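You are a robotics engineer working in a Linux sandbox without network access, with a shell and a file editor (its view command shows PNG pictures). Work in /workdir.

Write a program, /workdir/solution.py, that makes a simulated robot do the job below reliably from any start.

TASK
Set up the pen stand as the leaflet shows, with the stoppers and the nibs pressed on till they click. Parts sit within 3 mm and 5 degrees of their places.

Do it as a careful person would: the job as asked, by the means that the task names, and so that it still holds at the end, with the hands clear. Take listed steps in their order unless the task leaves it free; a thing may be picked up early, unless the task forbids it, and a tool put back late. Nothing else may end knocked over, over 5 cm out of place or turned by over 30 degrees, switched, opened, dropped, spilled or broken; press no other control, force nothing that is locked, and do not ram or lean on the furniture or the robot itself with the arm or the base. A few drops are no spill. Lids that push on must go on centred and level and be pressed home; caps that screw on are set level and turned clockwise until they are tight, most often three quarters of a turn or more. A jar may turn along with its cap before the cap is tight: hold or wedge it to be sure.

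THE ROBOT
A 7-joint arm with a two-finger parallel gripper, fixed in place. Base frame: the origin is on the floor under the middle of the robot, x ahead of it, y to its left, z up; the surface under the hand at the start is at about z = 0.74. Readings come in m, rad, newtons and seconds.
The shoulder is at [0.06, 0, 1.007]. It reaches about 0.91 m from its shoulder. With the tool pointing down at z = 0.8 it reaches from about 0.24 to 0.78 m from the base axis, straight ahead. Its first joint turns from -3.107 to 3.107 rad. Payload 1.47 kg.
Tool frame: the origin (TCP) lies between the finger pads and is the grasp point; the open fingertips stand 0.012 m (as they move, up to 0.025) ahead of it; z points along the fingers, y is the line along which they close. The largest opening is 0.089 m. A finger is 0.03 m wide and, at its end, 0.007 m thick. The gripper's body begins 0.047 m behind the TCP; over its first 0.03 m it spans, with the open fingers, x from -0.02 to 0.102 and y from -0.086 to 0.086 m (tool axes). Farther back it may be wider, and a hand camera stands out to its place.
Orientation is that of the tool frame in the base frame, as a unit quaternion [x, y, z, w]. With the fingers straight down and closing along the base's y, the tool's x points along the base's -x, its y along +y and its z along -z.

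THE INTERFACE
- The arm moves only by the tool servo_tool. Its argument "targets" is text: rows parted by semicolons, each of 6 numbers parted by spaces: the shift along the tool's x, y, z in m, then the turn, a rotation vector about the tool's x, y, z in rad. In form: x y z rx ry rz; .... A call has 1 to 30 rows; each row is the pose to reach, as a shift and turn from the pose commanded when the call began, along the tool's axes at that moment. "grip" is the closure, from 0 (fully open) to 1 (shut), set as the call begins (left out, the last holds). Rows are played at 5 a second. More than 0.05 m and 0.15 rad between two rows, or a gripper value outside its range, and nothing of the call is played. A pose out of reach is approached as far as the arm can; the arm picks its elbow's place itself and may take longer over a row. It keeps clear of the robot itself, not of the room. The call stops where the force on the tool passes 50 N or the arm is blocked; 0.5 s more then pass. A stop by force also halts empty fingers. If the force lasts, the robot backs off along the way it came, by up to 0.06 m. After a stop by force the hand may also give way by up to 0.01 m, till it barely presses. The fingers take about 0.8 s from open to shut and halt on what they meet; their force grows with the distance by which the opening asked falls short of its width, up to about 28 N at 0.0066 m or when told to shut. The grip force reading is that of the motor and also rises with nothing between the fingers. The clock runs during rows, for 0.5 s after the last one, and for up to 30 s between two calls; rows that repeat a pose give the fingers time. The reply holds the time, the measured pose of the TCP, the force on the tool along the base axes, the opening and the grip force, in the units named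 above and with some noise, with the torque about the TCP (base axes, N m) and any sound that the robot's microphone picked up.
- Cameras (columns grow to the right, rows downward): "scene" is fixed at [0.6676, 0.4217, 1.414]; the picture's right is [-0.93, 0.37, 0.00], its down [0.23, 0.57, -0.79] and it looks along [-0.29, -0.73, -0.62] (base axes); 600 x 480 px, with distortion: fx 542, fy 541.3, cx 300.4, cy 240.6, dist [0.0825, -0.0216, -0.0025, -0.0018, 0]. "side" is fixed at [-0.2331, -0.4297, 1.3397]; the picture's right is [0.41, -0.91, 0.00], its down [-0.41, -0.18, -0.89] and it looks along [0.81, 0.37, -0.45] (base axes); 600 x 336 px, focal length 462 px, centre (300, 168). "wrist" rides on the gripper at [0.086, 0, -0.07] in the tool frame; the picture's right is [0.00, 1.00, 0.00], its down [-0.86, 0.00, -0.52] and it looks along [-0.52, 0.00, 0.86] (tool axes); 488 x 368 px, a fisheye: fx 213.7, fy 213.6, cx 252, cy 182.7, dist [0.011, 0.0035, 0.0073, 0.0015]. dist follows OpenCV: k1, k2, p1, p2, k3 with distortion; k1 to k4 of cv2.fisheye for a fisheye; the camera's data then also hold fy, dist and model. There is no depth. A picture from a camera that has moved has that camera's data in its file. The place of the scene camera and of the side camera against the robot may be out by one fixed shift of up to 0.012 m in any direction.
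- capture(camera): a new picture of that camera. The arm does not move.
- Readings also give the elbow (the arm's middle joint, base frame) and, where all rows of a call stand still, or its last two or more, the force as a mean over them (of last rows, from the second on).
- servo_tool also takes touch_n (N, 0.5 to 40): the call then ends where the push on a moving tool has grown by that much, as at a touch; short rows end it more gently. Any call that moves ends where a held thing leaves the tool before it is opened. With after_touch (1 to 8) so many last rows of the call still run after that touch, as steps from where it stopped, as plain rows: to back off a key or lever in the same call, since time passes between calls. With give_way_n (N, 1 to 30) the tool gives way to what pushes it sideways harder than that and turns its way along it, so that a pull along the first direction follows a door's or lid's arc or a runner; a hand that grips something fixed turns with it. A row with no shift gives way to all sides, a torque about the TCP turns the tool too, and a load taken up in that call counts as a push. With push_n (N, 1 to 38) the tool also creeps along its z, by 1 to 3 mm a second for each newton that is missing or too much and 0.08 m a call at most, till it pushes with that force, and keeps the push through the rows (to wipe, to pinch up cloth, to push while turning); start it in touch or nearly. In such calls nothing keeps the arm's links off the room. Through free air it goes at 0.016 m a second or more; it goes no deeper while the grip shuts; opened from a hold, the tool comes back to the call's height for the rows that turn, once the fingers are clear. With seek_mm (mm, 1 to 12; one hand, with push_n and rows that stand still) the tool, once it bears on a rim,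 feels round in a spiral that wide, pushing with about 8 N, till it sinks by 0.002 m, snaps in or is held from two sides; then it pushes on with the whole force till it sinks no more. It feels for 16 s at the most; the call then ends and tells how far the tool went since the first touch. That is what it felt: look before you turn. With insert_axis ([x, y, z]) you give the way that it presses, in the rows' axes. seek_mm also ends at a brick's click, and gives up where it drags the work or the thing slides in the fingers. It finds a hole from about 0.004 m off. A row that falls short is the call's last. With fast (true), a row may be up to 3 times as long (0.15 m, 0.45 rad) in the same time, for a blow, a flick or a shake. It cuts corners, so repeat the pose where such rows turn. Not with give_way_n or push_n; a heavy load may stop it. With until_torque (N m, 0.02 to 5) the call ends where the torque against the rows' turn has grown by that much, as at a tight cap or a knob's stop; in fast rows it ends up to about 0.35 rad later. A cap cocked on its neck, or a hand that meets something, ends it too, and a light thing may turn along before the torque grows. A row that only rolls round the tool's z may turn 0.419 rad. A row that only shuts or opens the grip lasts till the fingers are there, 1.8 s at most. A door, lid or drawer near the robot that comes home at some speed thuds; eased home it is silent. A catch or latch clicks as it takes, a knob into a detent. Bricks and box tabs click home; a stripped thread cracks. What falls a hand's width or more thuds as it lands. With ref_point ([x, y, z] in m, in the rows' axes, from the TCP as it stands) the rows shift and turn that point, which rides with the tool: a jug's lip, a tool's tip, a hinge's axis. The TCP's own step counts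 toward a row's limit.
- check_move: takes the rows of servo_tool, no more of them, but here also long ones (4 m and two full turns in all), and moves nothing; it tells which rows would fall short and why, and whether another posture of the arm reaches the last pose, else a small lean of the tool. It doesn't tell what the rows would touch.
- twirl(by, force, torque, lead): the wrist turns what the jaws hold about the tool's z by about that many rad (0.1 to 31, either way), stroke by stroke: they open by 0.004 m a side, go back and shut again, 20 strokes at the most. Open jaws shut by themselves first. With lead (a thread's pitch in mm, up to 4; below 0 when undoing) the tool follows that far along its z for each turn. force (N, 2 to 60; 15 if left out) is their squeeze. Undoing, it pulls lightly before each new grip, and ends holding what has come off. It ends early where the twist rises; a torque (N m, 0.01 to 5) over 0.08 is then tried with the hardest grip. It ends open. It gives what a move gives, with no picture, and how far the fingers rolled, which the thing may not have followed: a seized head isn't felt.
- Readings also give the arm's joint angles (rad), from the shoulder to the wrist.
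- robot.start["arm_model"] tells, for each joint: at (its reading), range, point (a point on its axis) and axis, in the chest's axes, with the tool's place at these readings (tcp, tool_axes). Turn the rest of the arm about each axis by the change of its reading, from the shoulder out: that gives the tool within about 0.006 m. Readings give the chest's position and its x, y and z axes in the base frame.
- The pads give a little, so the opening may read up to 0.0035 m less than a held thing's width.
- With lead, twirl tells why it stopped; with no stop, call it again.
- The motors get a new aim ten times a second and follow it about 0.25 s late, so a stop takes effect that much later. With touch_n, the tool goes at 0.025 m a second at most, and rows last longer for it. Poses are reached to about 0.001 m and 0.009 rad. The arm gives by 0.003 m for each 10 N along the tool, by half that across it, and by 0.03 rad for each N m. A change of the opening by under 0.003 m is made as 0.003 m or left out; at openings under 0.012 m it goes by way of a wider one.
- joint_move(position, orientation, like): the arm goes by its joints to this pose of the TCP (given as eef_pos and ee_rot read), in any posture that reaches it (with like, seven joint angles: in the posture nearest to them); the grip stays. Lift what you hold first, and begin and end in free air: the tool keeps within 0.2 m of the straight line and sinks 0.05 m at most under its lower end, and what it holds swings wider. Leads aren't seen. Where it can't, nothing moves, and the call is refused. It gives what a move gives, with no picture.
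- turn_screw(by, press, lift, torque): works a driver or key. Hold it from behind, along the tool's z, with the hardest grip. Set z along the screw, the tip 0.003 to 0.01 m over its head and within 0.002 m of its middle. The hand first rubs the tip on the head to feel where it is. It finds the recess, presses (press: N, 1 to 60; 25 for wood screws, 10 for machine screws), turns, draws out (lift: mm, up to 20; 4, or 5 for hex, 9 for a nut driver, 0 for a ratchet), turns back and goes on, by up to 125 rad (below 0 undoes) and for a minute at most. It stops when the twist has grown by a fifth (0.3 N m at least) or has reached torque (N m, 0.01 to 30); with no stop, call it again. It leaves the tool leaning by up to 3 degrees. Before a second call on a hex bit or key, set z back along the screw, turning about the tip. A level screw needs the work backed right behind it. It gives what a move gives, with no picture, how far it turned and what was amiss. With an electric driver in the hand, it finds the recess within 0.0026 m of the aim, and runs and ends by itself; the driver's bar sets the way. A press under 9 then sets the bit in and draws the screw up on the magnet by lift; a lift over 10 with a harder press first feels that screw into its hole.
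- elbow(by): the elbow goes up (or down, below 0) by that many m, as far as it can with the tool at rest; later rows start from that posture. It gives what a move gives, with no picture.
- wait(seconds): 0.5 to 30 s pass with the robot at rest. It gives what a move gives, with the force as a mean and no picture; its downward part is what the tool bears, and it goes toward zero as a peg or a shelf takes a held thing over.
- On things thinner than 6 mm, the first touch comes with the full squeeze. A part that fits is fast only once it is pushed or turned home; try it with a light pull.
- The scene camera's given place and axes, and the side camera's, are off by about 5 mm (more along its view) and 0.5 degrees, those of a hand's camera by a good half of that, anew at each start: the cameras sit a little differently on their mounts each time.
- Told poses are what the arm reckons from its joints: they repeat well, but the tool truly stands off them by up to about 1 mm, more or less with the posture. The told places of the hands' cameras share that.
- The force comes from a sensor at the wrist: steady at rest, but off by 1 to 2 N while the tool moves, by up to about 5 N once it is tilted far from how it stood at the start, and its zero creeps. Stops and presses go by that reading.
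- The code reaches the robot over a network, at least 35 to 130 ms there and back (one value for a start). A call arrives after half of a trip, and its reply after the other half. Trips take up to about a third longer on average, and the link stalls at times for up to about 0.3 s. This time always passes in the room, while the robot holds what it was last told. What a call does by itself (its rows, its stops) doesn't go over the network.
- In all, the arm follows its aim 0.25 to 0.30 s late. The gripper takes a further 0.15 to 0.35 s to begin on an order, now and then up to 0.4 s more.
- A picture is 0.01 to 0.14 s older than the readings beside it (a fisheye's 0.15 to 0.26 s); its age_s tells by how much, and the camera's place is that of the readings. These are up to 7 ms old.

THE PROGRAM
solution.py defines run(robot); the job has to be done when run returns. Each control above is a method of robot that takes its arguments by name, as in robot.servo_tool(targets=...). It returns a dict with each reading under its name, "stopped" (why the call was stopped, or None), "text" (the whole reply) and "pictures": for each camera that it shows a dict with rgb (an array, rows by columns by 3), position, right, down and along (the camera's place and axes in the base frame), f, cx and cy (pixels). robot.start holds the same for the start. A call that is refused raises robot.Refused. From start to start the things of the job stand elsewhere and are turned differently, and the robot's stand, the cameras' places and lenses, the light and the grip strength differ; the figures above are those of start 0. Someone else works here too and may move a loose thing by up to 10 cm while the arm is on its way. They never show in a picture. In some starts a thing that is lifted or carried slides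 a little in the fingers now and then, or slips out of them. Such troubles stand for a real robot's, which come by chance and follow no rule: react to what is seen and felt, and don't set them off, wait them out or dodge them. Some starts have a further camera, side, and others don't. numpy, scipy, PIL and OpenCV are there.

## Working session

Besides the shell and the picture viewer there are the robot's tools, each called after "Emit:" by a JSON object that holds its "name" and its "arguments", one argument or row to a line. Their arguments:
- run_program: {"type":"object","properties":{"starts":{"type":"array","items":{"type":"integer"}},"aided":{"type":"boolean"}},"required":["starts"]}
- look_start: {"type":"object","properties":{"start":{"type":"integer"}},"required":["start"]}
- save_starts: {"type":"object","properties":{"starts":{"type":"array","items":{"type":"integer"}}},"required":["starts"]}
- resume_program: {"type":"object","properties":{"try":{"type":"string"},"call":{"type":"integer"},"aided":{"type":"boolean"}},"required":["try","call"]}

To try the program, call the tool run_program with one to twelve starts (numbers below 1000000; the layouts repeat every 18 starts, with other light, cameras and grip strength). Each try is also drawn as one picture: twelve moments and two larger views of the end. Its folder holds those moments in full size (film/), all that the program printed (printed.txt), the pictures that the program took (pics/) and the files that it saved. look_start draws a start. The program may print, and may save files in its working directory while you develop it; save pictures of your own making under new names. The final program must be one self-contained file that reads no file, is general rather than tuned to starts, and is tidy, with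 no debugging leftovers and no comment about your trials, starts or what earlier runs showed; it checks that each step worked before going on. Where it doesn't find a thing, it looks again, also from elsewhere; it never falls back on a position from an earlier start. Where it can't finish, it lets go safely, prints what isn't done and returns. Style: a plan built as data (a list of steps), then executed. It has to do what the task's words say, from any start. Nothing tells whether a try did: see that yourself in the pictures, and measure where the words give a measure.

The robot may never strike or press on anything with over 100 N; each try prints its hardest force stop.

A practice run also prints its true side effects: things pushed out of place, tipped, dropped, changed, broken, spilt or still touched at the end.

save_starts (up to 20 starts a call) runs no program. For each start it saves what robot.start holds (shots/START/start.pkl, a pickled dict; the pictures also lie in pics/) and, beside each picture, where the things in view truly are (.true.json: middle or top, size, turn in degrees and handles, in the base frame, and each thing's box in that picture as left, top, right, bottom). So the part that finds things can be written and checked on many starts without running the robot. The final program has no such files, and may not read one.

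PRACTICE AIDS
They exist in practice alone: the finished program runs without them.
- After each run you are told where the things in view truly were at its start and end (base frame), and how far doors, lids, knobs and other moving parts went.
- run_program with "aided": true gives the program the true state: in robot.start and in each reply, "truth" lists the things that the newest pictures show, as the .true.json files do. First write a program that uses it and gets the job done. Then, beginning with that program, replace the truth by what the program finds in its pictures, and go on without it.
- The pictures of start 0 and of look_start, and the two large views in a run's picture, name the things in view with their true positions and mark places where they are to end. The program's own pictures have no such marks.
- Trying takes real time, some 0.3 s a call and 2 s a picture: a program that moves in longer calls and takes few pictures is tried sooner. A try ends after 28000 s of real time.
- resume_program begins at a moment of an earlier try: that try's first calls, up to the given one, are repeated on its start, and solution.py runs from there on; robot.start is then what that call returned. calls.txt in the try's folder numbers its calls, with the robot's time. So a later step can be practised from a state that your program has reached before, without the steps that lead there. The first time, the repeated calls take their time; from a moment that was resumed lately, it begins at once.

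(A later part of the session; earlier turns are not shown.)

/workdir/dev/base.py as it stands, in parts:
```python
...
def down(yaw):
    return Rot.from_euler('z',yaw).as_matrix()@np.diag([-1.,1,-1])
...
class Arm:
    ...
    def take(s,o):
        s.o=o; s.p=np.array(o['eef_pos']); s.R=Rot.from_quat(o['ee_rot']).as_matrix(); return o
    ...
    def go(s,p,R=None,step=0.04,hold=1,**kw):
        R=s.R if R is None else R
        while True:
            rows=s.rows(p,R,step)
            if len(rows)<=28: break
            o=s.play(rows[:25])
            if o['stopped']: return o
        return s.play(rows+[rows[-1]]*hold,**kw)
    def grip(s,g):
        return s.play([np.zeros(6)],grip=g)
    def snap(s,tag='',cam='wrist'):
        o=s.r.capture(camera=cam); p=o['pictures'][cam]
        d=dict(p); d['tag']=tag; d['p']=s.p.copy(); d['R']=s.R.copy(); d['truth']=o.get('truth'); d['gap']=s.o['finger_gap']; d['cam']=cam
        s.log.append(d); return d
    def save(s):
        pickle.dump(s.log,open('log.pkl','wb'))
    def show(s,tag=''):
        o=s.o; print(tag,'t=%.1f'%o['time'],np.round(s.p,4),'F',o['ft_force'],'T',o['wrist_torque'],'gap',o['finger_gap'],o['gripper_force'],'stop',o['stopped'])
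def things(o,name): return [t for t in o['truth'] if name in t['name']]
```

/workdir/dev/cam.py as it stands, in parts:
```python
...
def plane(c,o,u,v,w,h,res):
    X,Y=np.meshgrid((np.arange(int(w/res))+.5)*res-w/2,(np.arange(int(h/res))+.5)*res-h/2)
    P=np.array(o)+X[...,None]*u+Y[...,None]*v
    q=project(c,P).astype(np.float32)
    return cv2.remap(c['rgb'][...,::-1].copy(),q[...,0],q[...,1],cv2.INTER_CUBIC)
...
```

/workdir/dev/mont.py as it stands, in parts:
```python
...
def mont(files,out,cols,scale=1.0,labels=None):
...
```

View /workdir/dev/m1.png

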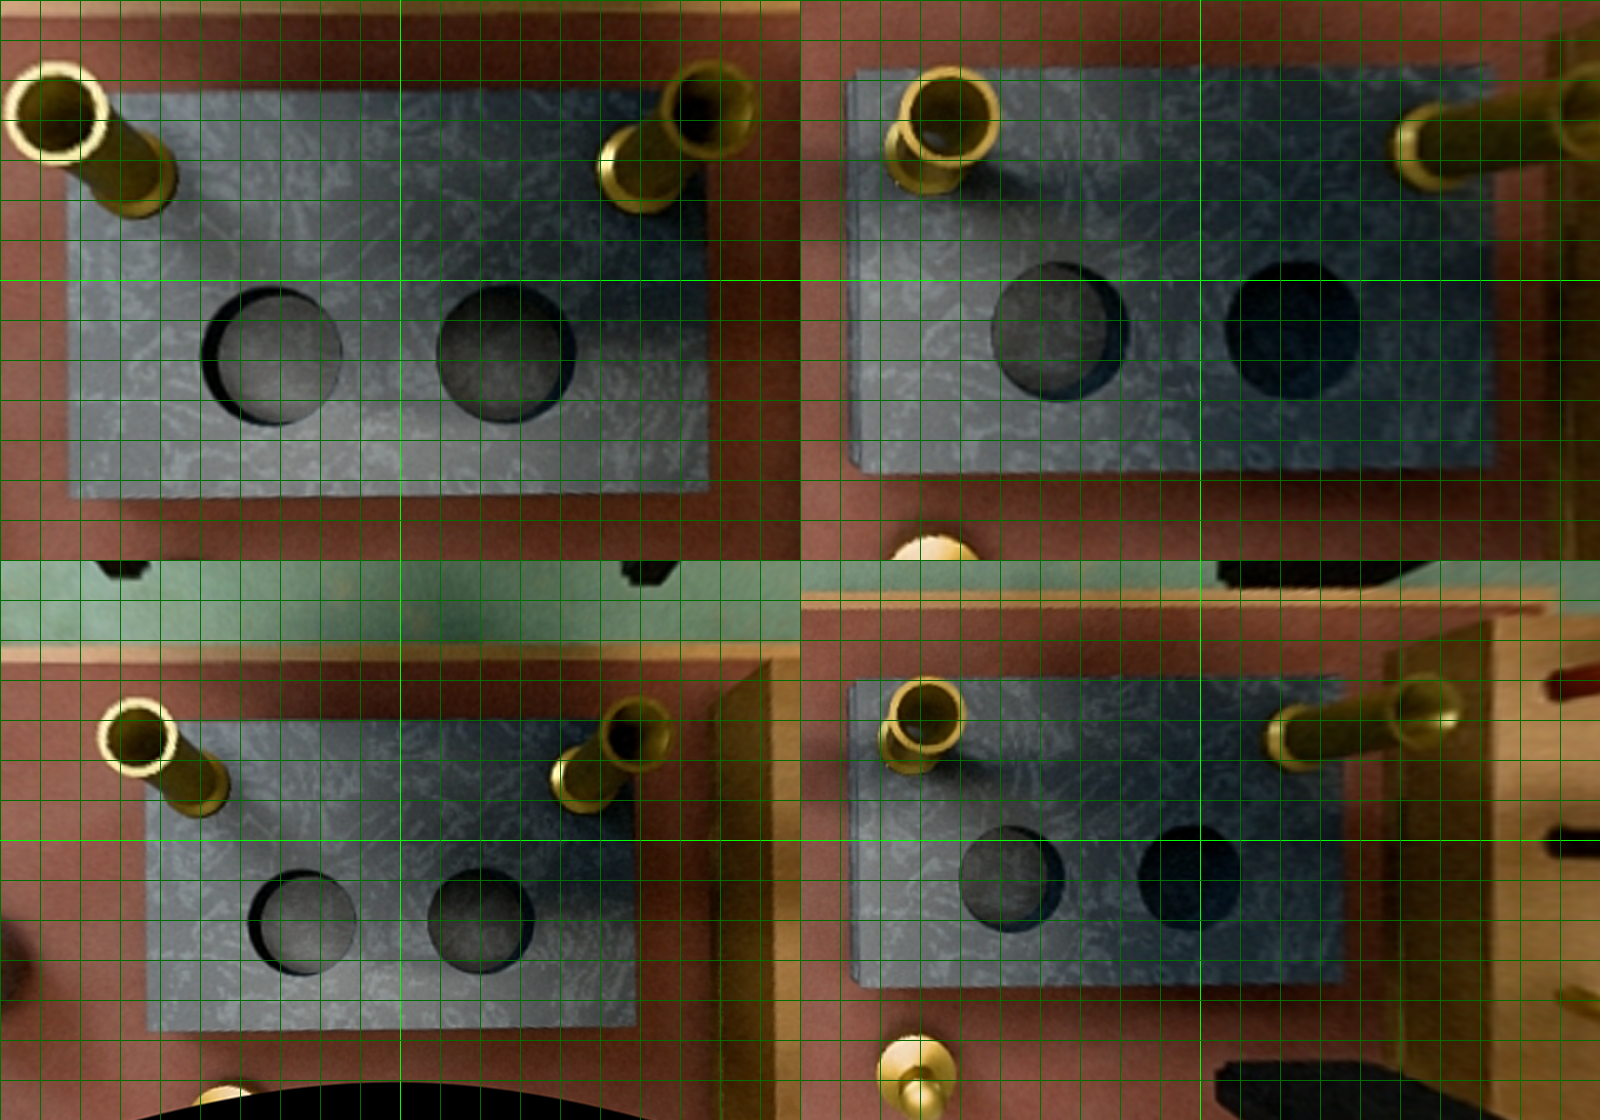

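View /workdir/runs/004_start13/film.png

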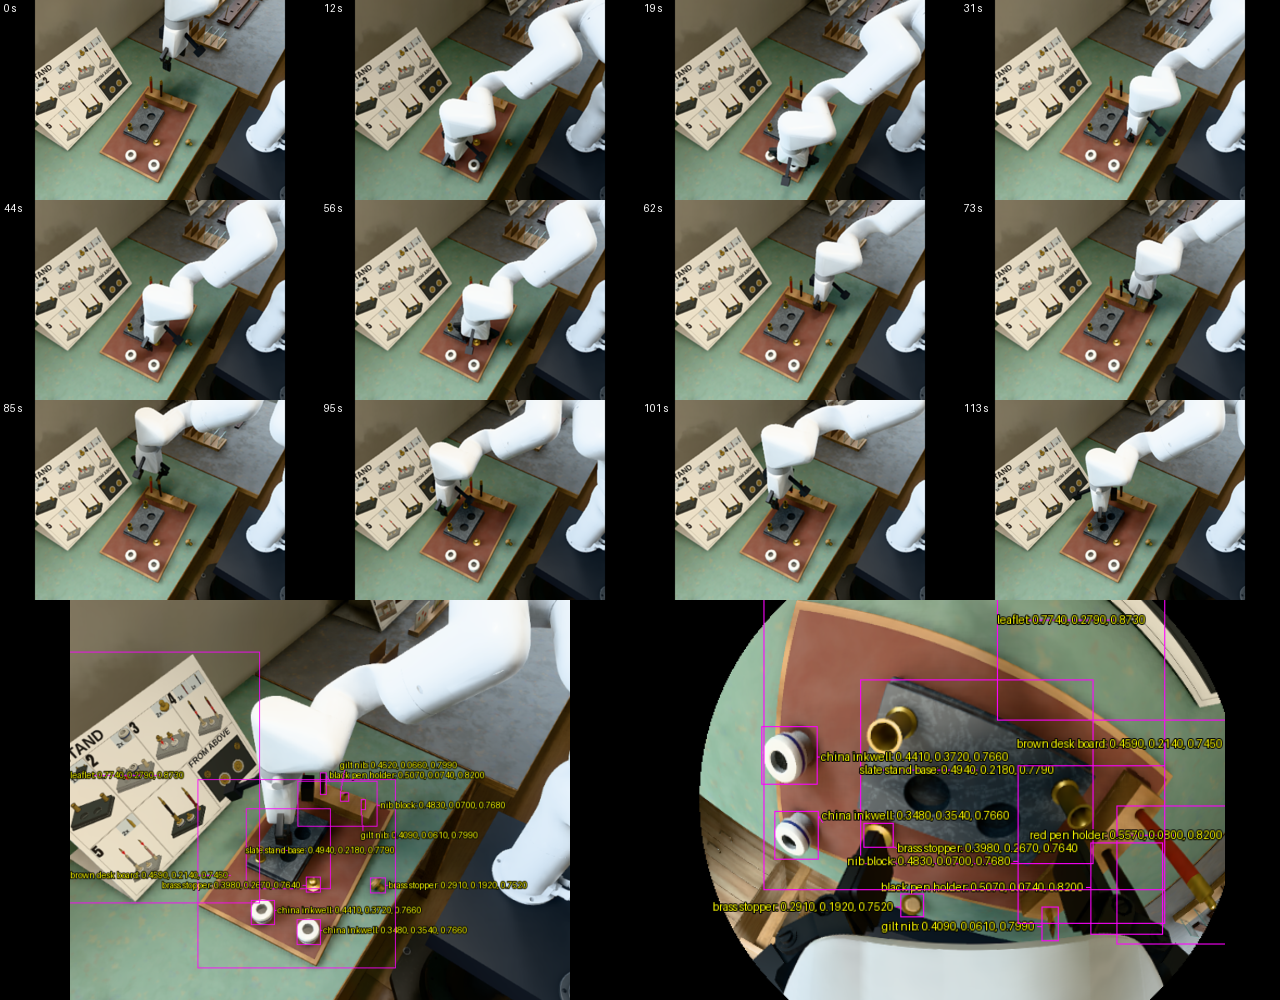

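```bash
cd /workdir; python3 -c "
import pickle,numpy as np
from scipy.spatial.transform import Rotation as Rot
for i in range(18):
    s=pickle.load(open(f'shots/{i}/start.pkl','rb')); P=s['pictures']; w=P['wrist']
    R=Rot.from_quat(s['ee_rot']).as_matrix()
    print(i,P['scene']['position'],P['scene']['along'],P['scene']['f'],'| wrist',np.round(R.T@(w['position']-s['eef_pos']),4),np.round(R.T@w['along'],3),np.round(R.T@w['right'],3),w['f'],w['cx'],w['cy'],w['dist'], w['rgb'].shape)
print(s['arm_model'])
"
```

```text
0 [0.6676 0.4217 1.414 ] [-0.2932 -0.73   -0.6174] 542.0 | wrist [ 0.0862  0.0012 -0.0696] [-0.517 -0.     0.856] [0. 1. 0.] 213.7 252.0 182.7 [0.011  0.0035 0.0073 0.0015] (368, 488, 3)
1 [0.1864 0.7628 1.8683] [ 0.3476 -0.4787 -0.8062] 633.3 | wrist [ 0.0856 -0.0008 -0.0694] [-0.518  0.     0.856] [0.001 1.    0.   ] 213.7 252.0 182.7 [0.011  0.0035 0.0073 0.0015] (368, 488, 3)
2 [0.052  0.8782 1.7548] [ 0.4293 -0.5573 -0.7107] 633.3 | wrist [ 0.0864  0.0009 -0.0693] [-0.518  0.001  0.856] [ 0.001  1.    -0.   ] 213.7 252.0 182.7 [0.011  0.0035 0.0073 0.0015] (368, 488, 3)
3 [ 0.0902 -0.5305  1.6802] [ 0.3605  0.6586 -0.6605] 633.3 | wrist [ 0.0858 -0.0008 -0.0692] [-0.517  0.     0.856] [-0.001  1.    -0.001] 213.7 252.0 182.7 [0.011  0.0035 0.0073 0.0015] (368, 488, 3)
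4 [0.3347 0.6362 1.4671] [ 0.2595 -0.676  -0.6897] 595.2 | wrist [ 0.0871  0.0002 -0.0696] [-0.516  0.     0.857] [-0.001  1.    -0.001] 213.7 252.0 182.7 [0.011  0.0035 0.0073 0.0015] (368, 488, 3)
5 [ 0.1753 -0.3053  1.4402] [ 0.5299  0.5578 -0.6388] 633.3 | wrist [ 0.0861  0.0009 -0.0694] [-0.516  0.     0.857] [-0.001  1.    -0.001] 213.7 252.0 182.7 [0.011  0.0035 0.0073 0.0015] (368, 488, 3)
6 [0.5603 0.4129 1.6018] [-0.0612 -0.6146 -0.7865] 565.8 | wrist [ 0.0855  0.0001 -0.0697] [-0.516 -0.001  0.857] [0.001 1.    0.002] 213.7 252.0 182.7 [0.011  0.0035 0.0073 0.0015] (368, 488, 3)
7 [0.2996 0.8593 1.5116] [ 0.3472 -0.6322 -0.6927] 566.2 | wrist [ 0.0873  0.0003 -0.0696] [-0.517  0.     0.856] [0.001 1.    0.   ] 213.7 252.0 182.7 [0.011  0.0035 0.0073 0.0015] (368, 488, 3)
8 [ 0.3668 -0.4508  1.3527] [ 0.2248  0.8138 -0.5358] 554.8 | wrist [ 0.0852 -0.0004 -0.0694] [-0.517  0.     0.856] [-0.001  1.    -0.001] 213.7 252.0 182.7 [0.011  0.0035 0.0073 0.0015] (368, 488, 3)
9 [0.1345 0.6098 1.4819] [ 0.5277 -0.5454 -0.6512] 557.1 | wrist [ 0.0867  0.     -0.0697] [-0.516  0.002  0.856] [ 0.001  1.    -0.001] 213.7 252.0 182.7 [0.011  0.0035 0.0073 0.0015] (368, 488, 3)
10 [0.2028 0.8462 1.3506] [ 0.3099 -0.7903 -0.5286] 625.2 | wrist [ 0.0864 -0.0007 -0.0694] [-0.516  0.001  0.856] [0.002 1.    0.   ] 213.7 252.0 182.7 [0.011  0.0035 0.0073 0.0015] (368, 488, 3)
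11 [0.2657 0.897  1.3392] [ 0.2779 -0.8021 -0.5286] 569.0 | wrist [ 0.0854  0.0002 -0.0697] [-0.518 -0.001  0.856] [-0.001  1.     0.001] 213.7 252.0 182.7 [0.011  0.0035 0.0073 0.0015] (368, 488, 3)
12 [0.1117 0.5061 1.5278] [ 0.4989 -0.4255 -0.755 ] 576.9 | wrist [ 0.0856 -0.0006 -0.0697] [-0.518  0.001  0.855] [ 0.001  1.    -0.   ] 213.7 252.0 182.7 [0.011  0.0035 0.0073 0.0015] (368, 488, 3)
13 [0.1503 0.6039 1.5666] [ 0.344  -0.5012 -0.794 ] 538.8 | wrist [ 0.0858  0.0003 -0.0694] [-0.517  0.001  0.856] [-0.     1.    -0.001] 213.7 252.0 182.7 [0.011  0.0035 0.0073 0.0015] (368, 488, 3)
14 [0.0791 0.9597 1.6643] [ 0.3835 -0.6823 -0.6224] 633.3 | wrist [ 0.0865  0.0001 -0.0696] [-0.518  0.001  0.856] [ 0.002  1.    -0.   ] 213.7 252.0 182.7 [0.011  0.0035 0.0073 0.0015] (368, 488, 3)
15 [-0.065   0.7951  1.7327] [ 0.4995 -0.5241 -0.6898] 633.3 | wrist [ 0.0857  0.     -0.0697] [-0.518  0.001  0.855] [0.001 1.    0.   ] 213.7 252.0 182.7 [0.011  0.0035 0.0073 0.0015] (368, 488, 3)
16 [ 0.0844 -0.3159  1.375 ] [ 0.5967  0.5443 -0.5896] 617.1 | wrist [ 0.0859 -0.0005 -0.0695] [-0.518 -0.002  0.856] [-0.002  1.     0.002] 213.7 252.0 182.7 [0.011  0.0035 0.0073 0.0015] (368, 488, 3)
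17 [0.204  0.7915 1.8979] [ 0.3267 -0.4788 -0.8148] 633.3 | wrist [ 0.0859 -0.0006 -0.0698] [-0.515  0.     0.857] [0.001 1.    0.   ] 213.7 252.0 182.7 [0.011  0.0035 0.0073 0.0015] (368, 488, 3)
{'at': [-1.3926, -0.82781, 0.83409, 2.14623, 0.57753, 1.61757, 2.42025], 'range': [[-3.05433, 3.05433], [-2.02458, 2.05949], [-3.05433, 3.05433], [-0.05236, 3.15905], [-3.05433, 3.05433], [-1.65806, 3.10669], [-3.05433, 3.05433]], 'point': [[0.06, 0.0, 0.0], [0.06, 0.0, 0.0], [0.0218, 0.2124, 0.1982], [0.0643, 0.1958, 0.2242], [0.3469, 0.0037, 0.3051], [0.3469, 0.0037, 0.3051], [0.4039, -0.0465, 0.2081]], 'axis': [[0.0, 0.0, 1.0], [0.9842, 0.1772, 0.0], [-0.1305, 0.7248, 0.6765], [0.5724, 0.6122, -0.5455], [0.7502, -0.6596, 0.0469], [0.6603, 0.751, -0.0001], [0.0, -0.0001, -1.0]], 'slides': [False, False, False, False, False, False, False], 'tcp': [0.4039, -0.0466, 0.0583], 'tool_axes': [[-1.0, -0.0001, 0.0], [-0.0001, 1.0, -0.0001], [0.0, -0.0001, -1.0]]}
```

```bash
cd /workdir; python3 -c "
import sys;sys.path.insert(0,'dev')
from cam import *
L=pickle.load(open('runs/004_start13/log.pkl','rb'))+pickle.load(open('runs/003_start13/log.pkl','rb'))
for w in L:
    R=w['R']; print(np.round(w['p'],3),np.round(R.T@(w['position']-w['p'])*1000,2),np.round(R.T@w['along'],4),np.round(R.T@w['right'],4),w['age_s'])
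"; cat runs/004_start13/calls.txt | head -8 | cut -c1-200
```

```text
[0.45 0.2  1.05] [ 85.5   0.2 -69.6] [-5.173e-01  4.000e-04  8.558e-01] [-5.e-04  1.e+00 -7.e-04] 0.164
[0.349 0.355 0.796] [ 85.7   0.4 -70. ] [-5.173e-01  4.000e-04  8.559e-01] [-3.e-04  1.e+00 -7.e-04] 0.17
[0.408 0.355 0.806] [ 85.9   0.4 -69.9] [-5.173e-01  4.000e-04  8.558e-01] [-4.e-04  1.e+00 -7.e-04] 0.16
[0.348 0.354 0.796] [ 86.35   0.36 -69.38] [-0.5167  0.      0.8561] [-3.e-04  1.e+00 -1.e-04] 0.187
[0.291 0.192 0.782] [ 85.68   0.44 -69.36] [-5.186e-01 -2.000e-04  8.550e-01] [-1.e-03  1.e+00 -4.e-04] 0.181
[0.35  0.193 0.792] [ 85.46   0.5  -69.67] [-0.5167  0.0013  0.8561] [ 4.0e-04  1.0e+00 -1.1e-03] 0.185
[0.291 0.192 0.782] [ 86.43   0.53 -69.61] [-5.152e-01  2.000e-04  8.571e-01] [-8.e-04  1.e+00 -7.e-04] 0.165
[0.398 0.268 0.794] [ 85.86   0.38 -69.67] [-5.164e-01 -5.000e-04  8.563e-01] [-1.5e-03  1.0e+00 -4.0e-04] 0.169
[0.458 0.266 0.804] [ 85.78   0.62 -69.46] [-0.5171  0.0011  0.8559] [-7.0e-04  1.0e+00 -1.7e-03] 0.169
[0.399 0.267 0.794] [ 86.54   0.3  -69.2 ] [-5.182e-01  5.000e-04  8.553e-01] [-0.e+00  1.e+00 -5.e-04] 0.167
[0.408 0.061 0.811] [ 85.96   0.33 -69.25] [-5.188e-01 -5.000e-04  8.548e-01] [-3.e-04  1.e+00  5.e-04] 0.171
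[0.409 0.061 0.81 ] [ 85.96   0.81 -69.73] [-5.162e-01 -8.000e-04  8.565e-01] [-1.2e-03  1.0e+00  2.0e-04] 0.184
[0.413 0.063 0.818] [ 86.71   0.89 -69.26] [-0.5166 -0.0011  0.8562] [-5.e-04  1.e+00  9.e-04] 0.174
[0.408 0.061 0.811] [ 86.99   0.15 -69.53] [-5.160e-01 -3.000e-04  8.567e-01] [-1.4e-03  1.0e+00 -4.0e-04] 0.181
[0.557 0.08  0.89 ] [ 87.03   0.56 -69.49] [-5.180e-01 -5.000e-04  8.553e-01] [1.e-04 1.e+00 5.e-04] 0.161
[0.565 0.011 0.894] [ 86.79   0.42 -69.54] [-5.175e-01  2.000e-04  8.557e-01] [ 2.e-04  1.e+00 -0.e+00] 0.16
[0.553 0.225 0.848] [ 85.72   0.31 -69.66] [-0.5173  0.0012  0.8559] [-5.0e-04  1.0e+00 -1.8e-03] 0.161
[0.494 0.217 0.849] [ 85.76   0.35 -69.61] [-0.5172  0.0016  0.8558] [ 5.0000e-04  1.0001e+00 -1.5000e-03] 0.18
[0.494 0.218 0.849] [ 86.52   0.19 -69.09] [-5.163e-01  8.000e-04  8.564e-01] [ 2.e-04  1.e+00 -8.e-04] 0.164
[0.494 0.218 0.849] [ 87.06  -0.16 -69.54] [-5.171e-01 -7.000e-04  8.559e-01] [-8.e-04  1.e+00  3.e-04] 0.165
[0.712 0.416 0.978] [ 85.93   0.79 -69.22] [-0.5174 -0.0009  0.8558] [-1.8e-03  1.0e+00 -1.0e-04] 0.189
[0.716 0.327 0.978] [ 86.3    0.47 -69.24] [-0.5173  0.0014  0.8558] [-6.e-04  1.e+00 -2.e-03] 0.187
[0.718 0.226 0.978] [ 86.16   1.18 -69.53] [-5.167e-01 -5.000e-04  8.561e-01] [-4.e-04  1.e+00  4.e-04] 0.171
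[0.721 0.138 0.979] [ 85.96   0.36 -69.36] [-5.181e-01 -6.000e-04  8.554e-01] [-1.9e-03  1.0e+00 -5.0e-04] 0.189
[0.659 0.135 0.922] [ 85.51   0.31 -69.63] [-5.165e-01 -6.000e-04  8.563e-01] [-1.5e-03  1.0e+00 -1.0e-04] 0.17
[0.656 0.225 0.922] [ 8.602e+01  7.000e-02 -6.915e+01] [-5.174e-01  1.000e-04  8.557e-01] [-5.e-04  1.e+00 -6.e-04] 0.191
[0.652 0.325 0.922] [ 85.68   0.32 -69.25] [-5.180e-01  4.000e-04  8.553e-01] [-9.e-04  1.e+00 -1.e-03] 0.162
[0.649 0.415 0.922] [ 85.52   0.33 -69.83] [-5.173e-01 -3.000e-04  8.558e-01] [-1.9e-03  1.0e+00 -7.0e-04] 0.159
1 1.6 s servo_tool
2 1.8 s capture
3 2.9 s servo_tool
4 5.0 s servo_tool
5 6.9 s servo_tool
6 7.1 s capture
7 8.9 s servo_tool
8 10.2 s servo_tool
```

```bash
cd /workdir; cat > dev/e1.py <<'E'
def run(robot):
    A=Arm(robot); S=robot.start; sc=S['pictures']['scene']
    C=np.array(sc['position']); a=np.array(sc['along']); d=np.array(sc['down']); r=np.array(sc['right'])
    def jm(p,R):
        try: A.take(robot.joint_move(position=list(map(float,p)),orientation=list(map(float,Rot.from_matrix(R).as_quat()))))
        except robot.Refused as e: print('refused',e)
        A.go(p,R,hold=2); A.show('jm'); print(A.o['joint angles'])
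    A.go([0.45,0.15,1.05],down(0))
    for g in (0,0.1,0.2,0.3,0.4,0.5,0.6,0.7,0.8,0.85,0.9,1.0,0.85,0.5,0): A.grip(g); A.show('grip %.2f'%g)
    Ry=np.stack([np.cross(a,d),a,d],1); Rx=np.stack([a,np.cross(d,a),d],1)
    jm(C+a*0.45+d*0.12,Ry); A.snap('hand y','scene')
    A.go(C+a*0.25+d*0.05,Ry,hold=2); A.snap('hand y','scene')
    A.grip(0.85); A.snap('hand y','scene'); A.grip(0)
    jm(C+a*0.45+d*0.12,Rx); A.snap('hand x','scene')
    A.go(C+a*0.25+d*0.05,Rx,hold=2); A.snap('hand x','scene')
    A.grip(0.5); A.snap('hand x','scene'); A.grip(0.85); A.snap('hand x','scene'); A.grip(0)
    T=S['truth']
    for name,top,g0,depth,yaw in (('inkwell',0.783,0.25,0.010,-0.3),('stopper',0.778,0.5,0.008,-0.3),('gilt nib',0.818,0.7,0.028,-1.4),('black pen',0.885,0.7,0.025,-1.4)):
        t=things(S,name)[0]; c=np.array(t['centre']); R=down(yaw)
        jm([c[0],c[1],1.0],R); A.grip(g0)
        p=np.array([c[0],c[1],top-depth+0.025]); A.go(p+[0,0,0.03],R); A.go(p,R,step=0.01,hold=2); A.show('at'); A.snap('at '+name)
        A.grip(1); A.show('gripped '+name); p=A.p.copy()
        A.go(p+[0,0,0.03],step=0.01); A.show('lift'); A.go([p[0],p[1],1.0]); A.snap('held '+name)
        jm(C+a*0.3,Rx); off=0.04 if 'pen' not in name else 0.07
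        A.go(C+a*(0.14 if 'pen' not in name else 0.22)-d*off+r*0,Rx,hold=2); A.snap('close '+name,'scene')
        Rz=Rx@Rot.from_euler('y',-0.6).as_matrix()
        A.go(C+a*0.18-Rz[:,2]*off,Rz,hold=2); A.snap('under '+name,'scene')
        A.go(C+a*0.3,Rx)
        jm([c[0],c[1],1.0],R); A.snap('back '+name); A.go(p+[0,0,0.035],R,hold=2); A.go(p-[0,0,0.002],R,step=0.01,touch_n=4); A.show('put'); A.grip(g0); A.go([p[0],p[1],1.0]); A.snap('after '+name)
    A.save()
E
cat dev/base.py dev/e1.py > solution.py
```

```text
(no output)
```

Emit:
{"name": "run_program", "arguments": {
  "starts": [5],
  "aided": true
}}

```text
start 5: the program ran to its end; ended at 178 s after 134 calls; force stops 0; side effects: none; picture: runs/005_start5/film.png
truly, at the start (base frame, m): slate stand base middle [0.633, 0.28, 0.779], turned -62.0 degrees; china inkwell middle [0.491, 0.19, 0.766], turned 170.0 degrees; black pen holder middle [0.658, 0.051, 0.82], turned 97.0 degrees; china inkwell middle [0.497, 0.315, 0.766], turned 55.0 degrees; red pen holder middle [0.707, 0.057, 0.82], turned 97.0 degrees; brass stopper middle [0.506, 0.039, 0.764], turned 5.0 degrees; gilt nib middle [0.558, 0.04, 0.799], turned -83.0 degrees; brass stopper middle [0.557, 0.139, 0.764], turned -101.0 degrees; gilt nib middle [0.608, 0.046, 0.799], turned -83.0 degrees; brown desk board middle [0.611, 0.192, 0.745], turned -83.0 degrees; nib block middle [0.633, 0.048, 0.768], turned -83.0 degrees
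truly, at the end (base frame, m): slate stand base middle [0.633, 0.28, 0.779], turned -62.0 degrees; china inkwell middle [0.488, 0.191, 0.766], turned 177.0 degrees; black pen holder middle [0.657, 0.052, 0.82], turned 81.0 degrees; china inkwell middle [0.497, 0.315, 0.766], turned 55.0 degrees; red pen holder middle [0.708, 0.057, 0.82], turned 97.0 degrees; brass stopper middle [0.506, 0.039, 0.764], turned 4.0 degrees; gilt nib middle [0.559, 0.04, 0.799], turned -89.0 degrees; brass stopper middle [0.557, 0.139, 0.764], turned -101.0 degrees; gilt nib middle [0.608, 0.046, 0.799], turned -83.0 degrees; nib block middle [0.633, 0.049, 0.768], turned -83.0 degrees; brown desk board middle [0.611, 0.192, 0.745], turned -83.0 degrees; leaflet middle [0.927, 0.136, 0.873], turned -85.0 degrees
] T [0.04, -0.01, 0.0] gap 0.0147 27.7 stop None
jm t=93.7 [ 0.3343 -0.1378  1.2485] F [0.8, 0.2, -0.3] T [-0.02, 0.09, -0.05] gap 0.0147 27.9 stop None
[-0.761, -0.236, 0.613, 1.529, -0.518, 2.142, -1.208]
jm t=103.9 [0.5049 0.039  1.0002] F [-0.1, -0.1, -0.5] T [0.02, -0.01, 0.0] gap 0.0147 27.7 stop None
[0.651, -0.117, -0.539, 2.056, -0.061, 1.182, -2.704]
put t=108.5 [0.5065 0.0388 0.795 ] F [0.1, -0.3, 0.9] T [-0.03, 0.05, 0.0] gap 0.0147 27.9 stop stopped in row 5: the force on the tool changed by as much as was asked; the commanded pose now lies on the row's line, as far along as the tool got
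jm t=115.9 [0.5581 0.0399 1.0001] F [-0.1, -0.4, 0.0] T [0.06, -0.01, 0.0] gap 0.0443 0.1 stop None
[0.129, 0.082, -0.051, 1.848, 0.002, 1.213, -1.662]
at t=120.8 [0.5579 0.0398 0.8147] F [-0.4, -0.2, 0.1] T [0.01, -0.03, 0.0] gap 0.0265 0.0 stop None
gripped gilt nib t=122.4 [0.5583 0.04   0.8149] F [0.0, 0.0, 0.1] T [0.0, 0.0, 0.0] gap 0.008 27.6 stop None
lift t=124.1 [0.5576 0.0399 0.8447] F [0.0, 0.0, -0.1] T [0.0, 0.0, -0.01] gap 0.008 27.5 stop None
jm t=129.2 [ 0.3348 -0.1379  1.2477] F [0.6, 0.1, -0.2] T [-0.02, 0.08, -0.03] gap 0.008 28.4 stop None
[-0.461, -0.19, 0.386, 1.515, -0.567, 2.187, -1.155]
jm t=138.7 [0.5581 0.0404 1.0002] F [-0.1, -0.1, -0.2] T [0.02, -0.02, 0.0] gap 0.008 27.6 stop None
[0.007, 0.077, 0.075, 1.854, -0.005, 1.206, -1.66]
put t=143.0 [0.559  0.04   0.8133] F [0.2, -0.1, -0.2] T [0.02, 0.02, 0.01] gap 0.008 27.5 stop None
jm t=149.0 [0.6581 0.0509 1.    ] F [-0.1, -0.2, -0.2] T [0.02, -0.01, 0.0] gap 0.026 0.0 stop None
[0.016, 0.443, 0.091, 1.36, -0.04, 1.34, -1.627]
at t=153.2 [0.6576 0.051  0.8847] F [-0.2, -0.2, -0.2] T [0.04, -0.03, 0.0] gap 0.026 0.1 stop None
gripped black pen t=154.6 [0.6576 0.051  0.8848] F [-0.1, -0.3, -0.3] T [0.05, -0.02, 0.0] gap 0.0124 27.6 stop None
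lift t=156.3 [0.6583 0.0507 0.9149] F [-0.1, -0.2, -0.4] T [0.02, 0.0, 0.0] gap 0.0124 28.0 stop None
jm t=161.3 [ 0.335  -0.1385  1.2478] F [0.4, -0.1, -0.2] T [0.01, 0.06, -0.04] gap 0.0124 27.8 stop None
[-0.419, -0.188, 0.354, 1.518, -0.578, 2.189, -1.148]
jm t=170.4 [0.6582 0.0508 1.    ] F [-0.4, 0.0, -0.2] T [0.0, -0.06, 0.0] gap 0.0124 27.9 stop None
[-0.03, 0.447, 0.15, 1.358, -0.059, 1.34, -1.62]
put t=174.7 [0.6576 0.051  0.8849] F [0.0, -0.1, 0.3] T [0.03, -0.03, 0.0] gap 0.0124 27.9 stop stopped in row 5: the force on the tool changed by as much as was asked; the commanded pose now lies on the row's line, as far along as the tool got
```

```bash
cd /workdir; head -38 runs/005_start5/printed.txt | cut -c1-150; python3 -c "
import sys;sys.path.insert(0,'dev')
from cam import *; from mont import mont
L=pickle.load(open('runs/005_start5/log.pkl','rb'))
H=[c for c in L if c['tag'].startswith('hand')]
mont([c['rgb'][...,::-1].copy() for c in H[:2]+H[3:]],'dev/m1.png',3,1)
H=[c for c in L if c['tag'].split()[0] in ('close','under')]
mont([c['rgb'][...,::-1].copy()[40:440,100:500] for c in H[::2]+H[1::2]],'dev/m2.png',4,1.15)
"
```

```text
grip 0.00 t=2.5 [0.4498 0.15   1.0502] F [0.0, -0.2, -0.2] T [0.02, 0.0, 0.0] gap 0.0888 0.1 stop None
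grip 0.10 t=3.7 [0.4497 0.1499 1.0502] F [0.1, -0.3, -0.2] T [0.04, 0.01, 0.0] gap 0.08 0.1 stop None
grip 0.20 t=5.0 [0.4497 0.1499 1.0502] F [0.1, -0.3, -0.2] T [0.03, 0.01, 0.0] gap 0.0708 0.1 stop None
grip 0.30 t=6.3 [0.4497 0.1499 1.0502] F [0.0, -0.3, -0.1] T [0.04, 0.01, -0.01] gap 0.0619 0.1 stop None
grip 0.40 t=7.5 [0.4497 0.1499 1.0502] F [0.0, -0.3, -0.1] T [0.04, 0.01, 0.0] gap 0.0527 0.1 stop None
grip 0.50 t=8.8 [0.4497 0.1499 1.0502] F [0.0, -0.3, -0.2] T [0.04, 0.0, 0.0] gap 0.0441 0.1 stop None
grip 0.60 t=10.1 [0.4497 0.1499 1.0502] F [0.0, -0.2, -0.1] T [0.03, 0.0, 0.0] gap 0.0359 0.1 stop None
grip 0.70 t=11.3 [0.4497 0.1499 1.0502] F [0.1, -0.2, -0.2] T [0.03, 0.02, 0.0] gap 0.0269 0.1 stop None
grip 0.80 t=12.6 [0.4497 0.1499 1.0502] F [0.0, -0.3, -0.1] T [0.05, 0.0, -0.01] gap 0.0181 0.0 stop None
grip 0.85 t=13.9 [0.4497 0.1499 1.0502] F [0.1, -0.3, -0.1] T [0.04, 0.02, 0.0] gap 0.0128 0.0 stop None
grip 0.90 t=15.0 [0.4497 0.1499 1.0502] F [0.1, -0.1, -0.3] T [0.02, 0.01, -0.01] gap 0.008 0.0 stop None
grip 1.00 t=16.0 [0.4497 0.1499 1.0502] F [-0.1, -0.3, -0.2] T [0.04, -0.01, 0.0] gap 0.0 22.5 stop None
grip 0.85 t=17.3 [0.4498 0.1499 1.0502] F [0.1, -0.2, -0.2] T [0.03, 0.02, 0.0] gap 0.0128 0.1 stop None
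grip 0.50 t=18.8 [0.4497 0.1499 1.0502] F [0.1, -0.2, -0.1] T [0.01, 0.02, -0.01] gap 0.0447 0.0 stop None
grip 0.00 t=20.2 [0.4497 0.1499 1.0502] F [0.1, -0.2, -0.2] T [0.03, 0.02, 0.0] gap 0.0888 0.0 stop None
jm t=23.1 [ 0.3616 -0.1094  1.0603] F [0.4, 0.2, -0.2] T [-0.04, 0.05, -0.01] gap 0.0888 0.1 stop None
[0.093, -0.201, -0.052, 2.049, -0.489, 1.806, -2.327]
jm t=33.2 [ 0.3606 -0.1097  1.0606] F [0.7, 0.3, -0.1] T [-0.05, 0.09, -0.03] gap 0.0888 0.0 stop None
[-1.251, -0.527, 1.042, 2.089, -0.18, 1.641, -1.143]
jm t=43.9 [0.4914 0.1895 0.9998] F [-0.3, -0.1, 0.0] T [0.0, -0.04, 0.0] gap 0.0888 0.2 stop None
[-0.353, -0.024, 0.756, 1.967, 0.024, 1.189, -2.445]
at t=48.9 [0.4902 0.1902 0.7986] F [0.0, 0.0, 0.1] T [-0.02, -0.01, -0.01] gap 0.0668 0.1 stop None
gripped inkwell t=50.9 [0.4905 0.1903 0.7977] F [-0.1, -0.1, 0.1] T [0.01, -0.01, 0.0] gap 0.0416 27.9 stop None
lift t=52.6 [0.4901 0.19   0.828 ] F [0.0, 0.0, -0.7] T [0.0, 0.01, -0.01] gap 0.0416 27.8 stop None
jm t=58.2 [ 0.3342 -0.1382  1.2489] F [0.7, 0.2, -0.6] T [-0.02, 0.08, -0.04] gap 0.0416 27.9 stop None
[-1.028, -0.293, 0.794, 1.532, -0.463, 2.105, -1.283]
jm t=68.2 [0.4908 0.189  0.9997] F [0.1, 0.0, -0.5] T [0.01, 0.03, 0.0] gap 0.0407 25.5 stop None
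[0.086, -0.023, 0.325, 1.972, 0.009, 1.185, -2.433]
put t=72.7 [0.49   0.1907 0.7983] F [0.3, 0.0, 0.2] T [0.02, -0.03, 0.0] gap 0.0407 25.6 stop stopped in row 5: the force on the tool changed by as mu
jm t=79.0 [0.5061 0.0396 0.9999] F [-0.2, 0.0, -0.1] T [0.0, -0.02, 0.0] gap 0.0668 0.1 stop None
[0.171, -0.093, -0.08, 2.049, -0.007, 1.183, -2.745]
at t=84.2 [0.506  0.0383 0.7949] F [0.0, 0.0, -0.1] T [0.0, 0.01, 0.0] gap 0.0447 0.0 stop None
gripped stopper t=86.0 [0.5058 0.0385 0.795 ] F [0.0, -0.4, 0.2] T [0.03, 0.03, 0.0] gap 0.0147 27.8 stop None
lift t=87.7 [0.506  0.0389 0.8252] F [-0.1, -0.3, -0.5] T [0.04, -0.01, 0.0] gap 0.0147 27.7 stop None
jm t=93.7 [ 0.3343 -0.1378  1.2485] F [0.8, 0.2, -0.3] T [-0.02, 0.09, -0.05] gap 0.0147 27.9 stop None
[-0.761, -0.236, 0.613, 1.529, -0.518, 2.142, -1.208]
jm t=103.9 [0.5049 0.039  1.0002] F [-0.1, -0.1, -0.5] T [0.02, -0.01, 0.0] gap 0.0147 27.7 stop None
[0.651, -0.117, -0.539, 2.056, -0.061, 1.182, -2.704]
```

View /workdir/dev/m1.png

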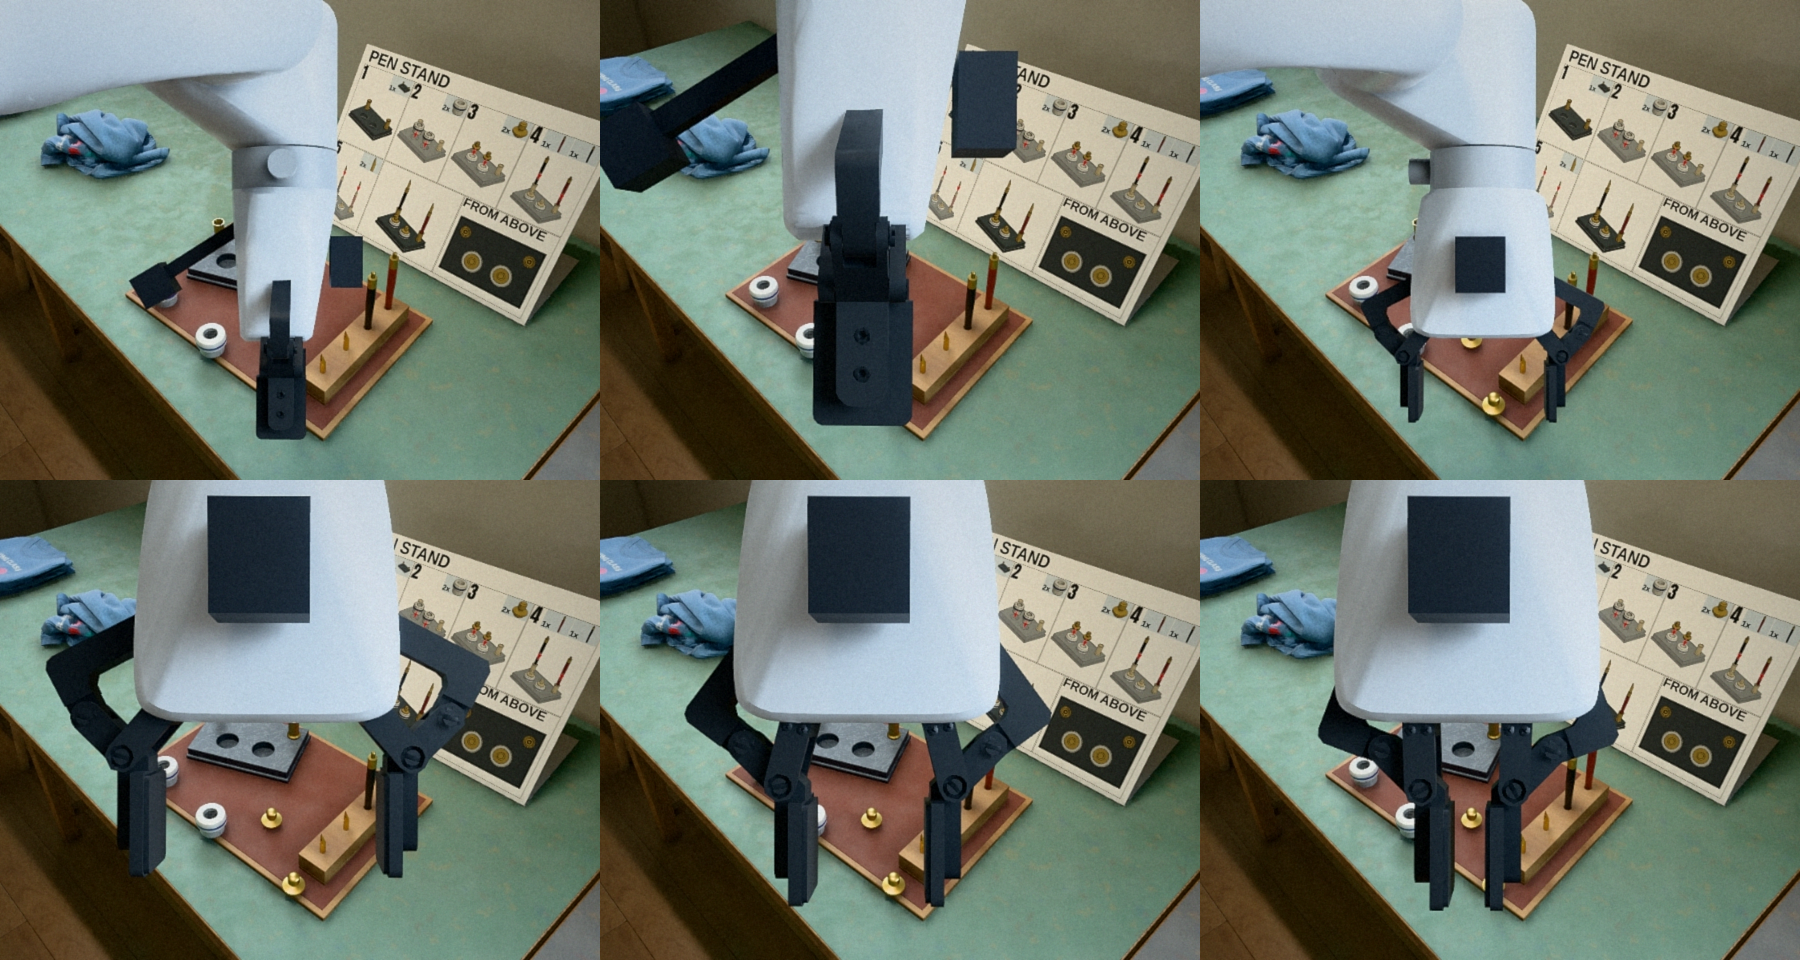

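View /workdir/dev/m2.png

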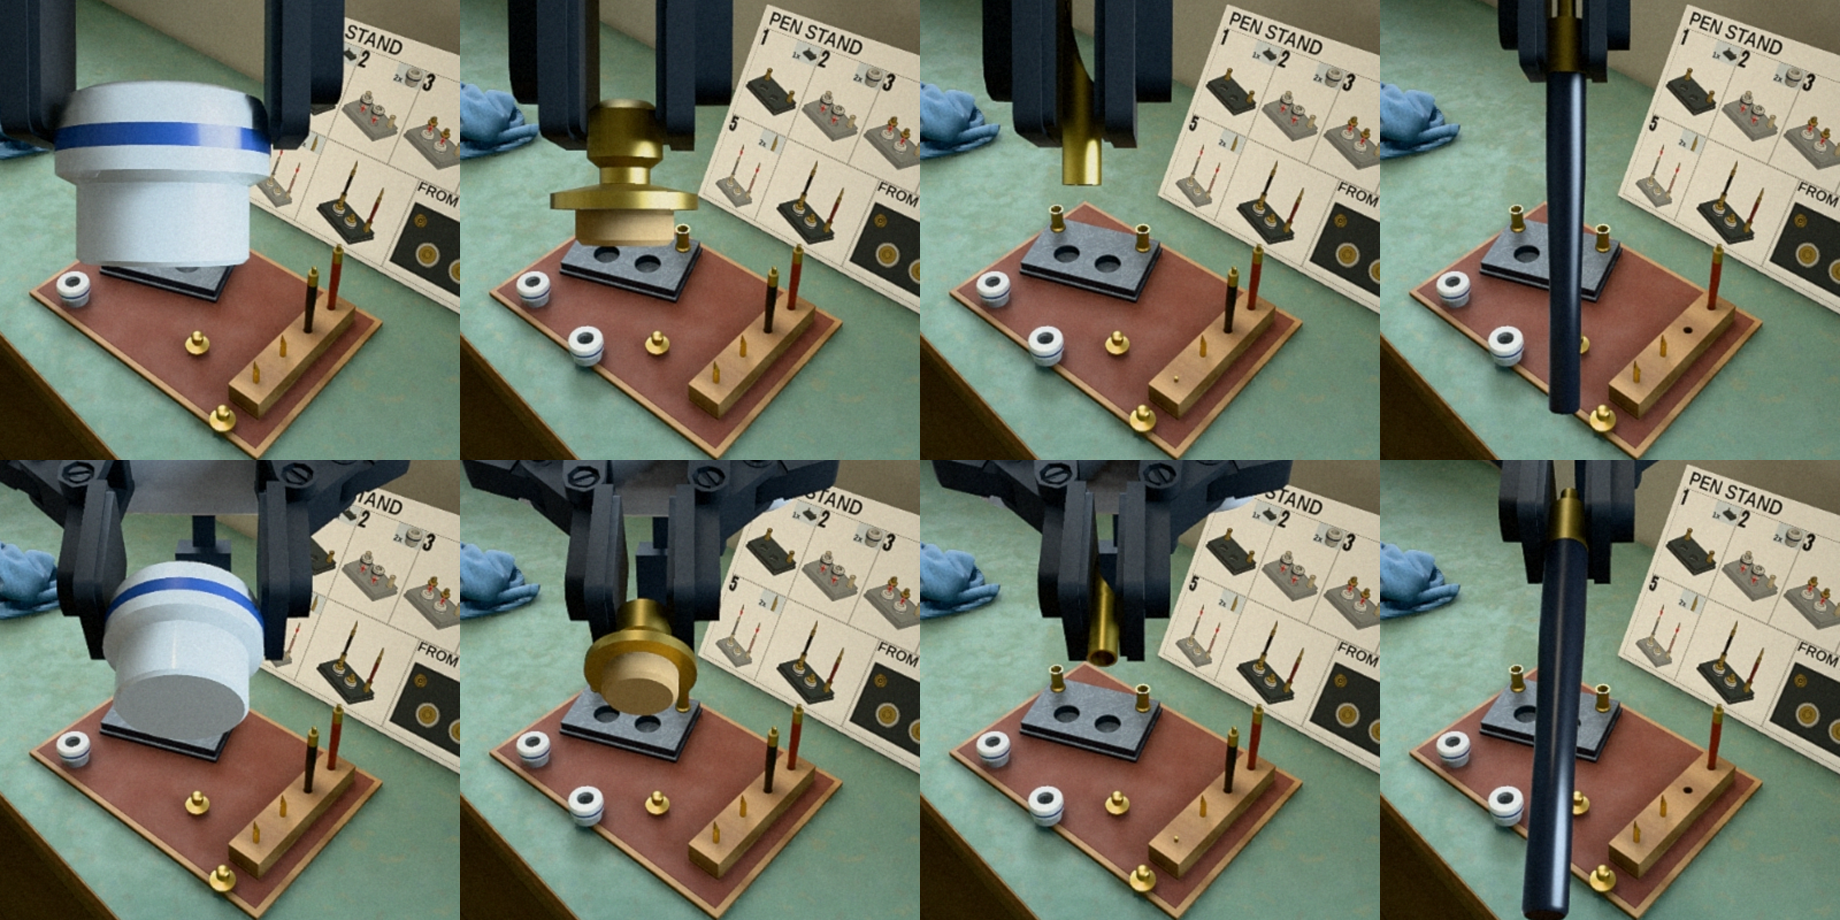

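```bash
cd /workdir; cat > dev/g1.py <<'E'
import sys;sys.path.insert(0,'dev')
from cam import *; from mont import mont
L=pickle.load(open('runs/005_start5/log.pkl','rb'))
def grid(im,res,step,x0,y0):
    h,w=im.shape[:2]; ov=im.copy()
    for k in range(-60,61):
        x=int(round(w/2+(k*step-x0)/res)); y=int(round(h/2+(k*step-y0)/res))
        cv2.line(ov,(x,0),(x,h),(0,255,0),1); cv2.line(ov,(0,y),(w,y),(0,255,0),1)
    im=cv2.addWeighted(im,0.75,ov,0.25,0)
    for k in range(-60,61,2):
        x=int(round(w/2+(k*step-x0)/res)); y=int(round(h/2+(k*step-y0)/res))
        cv2.putText(im,'%d'%round(k*step*1000),(x-8,12),0,0.4,(0,255,255),1); cv2.putText(im,'%d'%round(k*step*1000),(2,y+4),0,0.4,(0,255,255),1)
    return im
def gam(im): return (255*(im/255.)**0.6).astype(np.uint8)
H=[c for c in L if c['tag'].startswith('hand')]
c=H[0]; R=c['R']; a=grid(gam(plane(c,c['p']+R[:,2]*-0.12,R[:,0],R[:,2],0.3,0.34,0.0004)),0.0004,0.01,0,-0.12)
c=H[3]; R=c['R']; b=grid(gam(plane(c,c['p']+R[:,2]*-0.12,R[:,1],R[:,2],0.3,0.34,0.0004)),0.0004,0.01,0,-0.12)
mont([a,b],'dev/m1.png',2)
H=[c for c in L if c['tag'].startswith('close')]
ims=[]
for c,s,z in zip(H,(0.05,0.05,0.05,0.15),(0.03,0.03,0.018,0.062)):
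    R=c['R']; ims.append(grid(gam(plane(c,c['p']+R[:,2]*z,R[:,1],R[:,2],s*(1.2 if c is H[0] else 0.8),s,s/600)),s/600,0.002 if s<0.1 else 0.005,0,z))
cv2.imwrite('dev/m2.png',np.hstack([i[:599] for i in ims]))
E
python3 dev/g1.py
```

```text
(no output)
```

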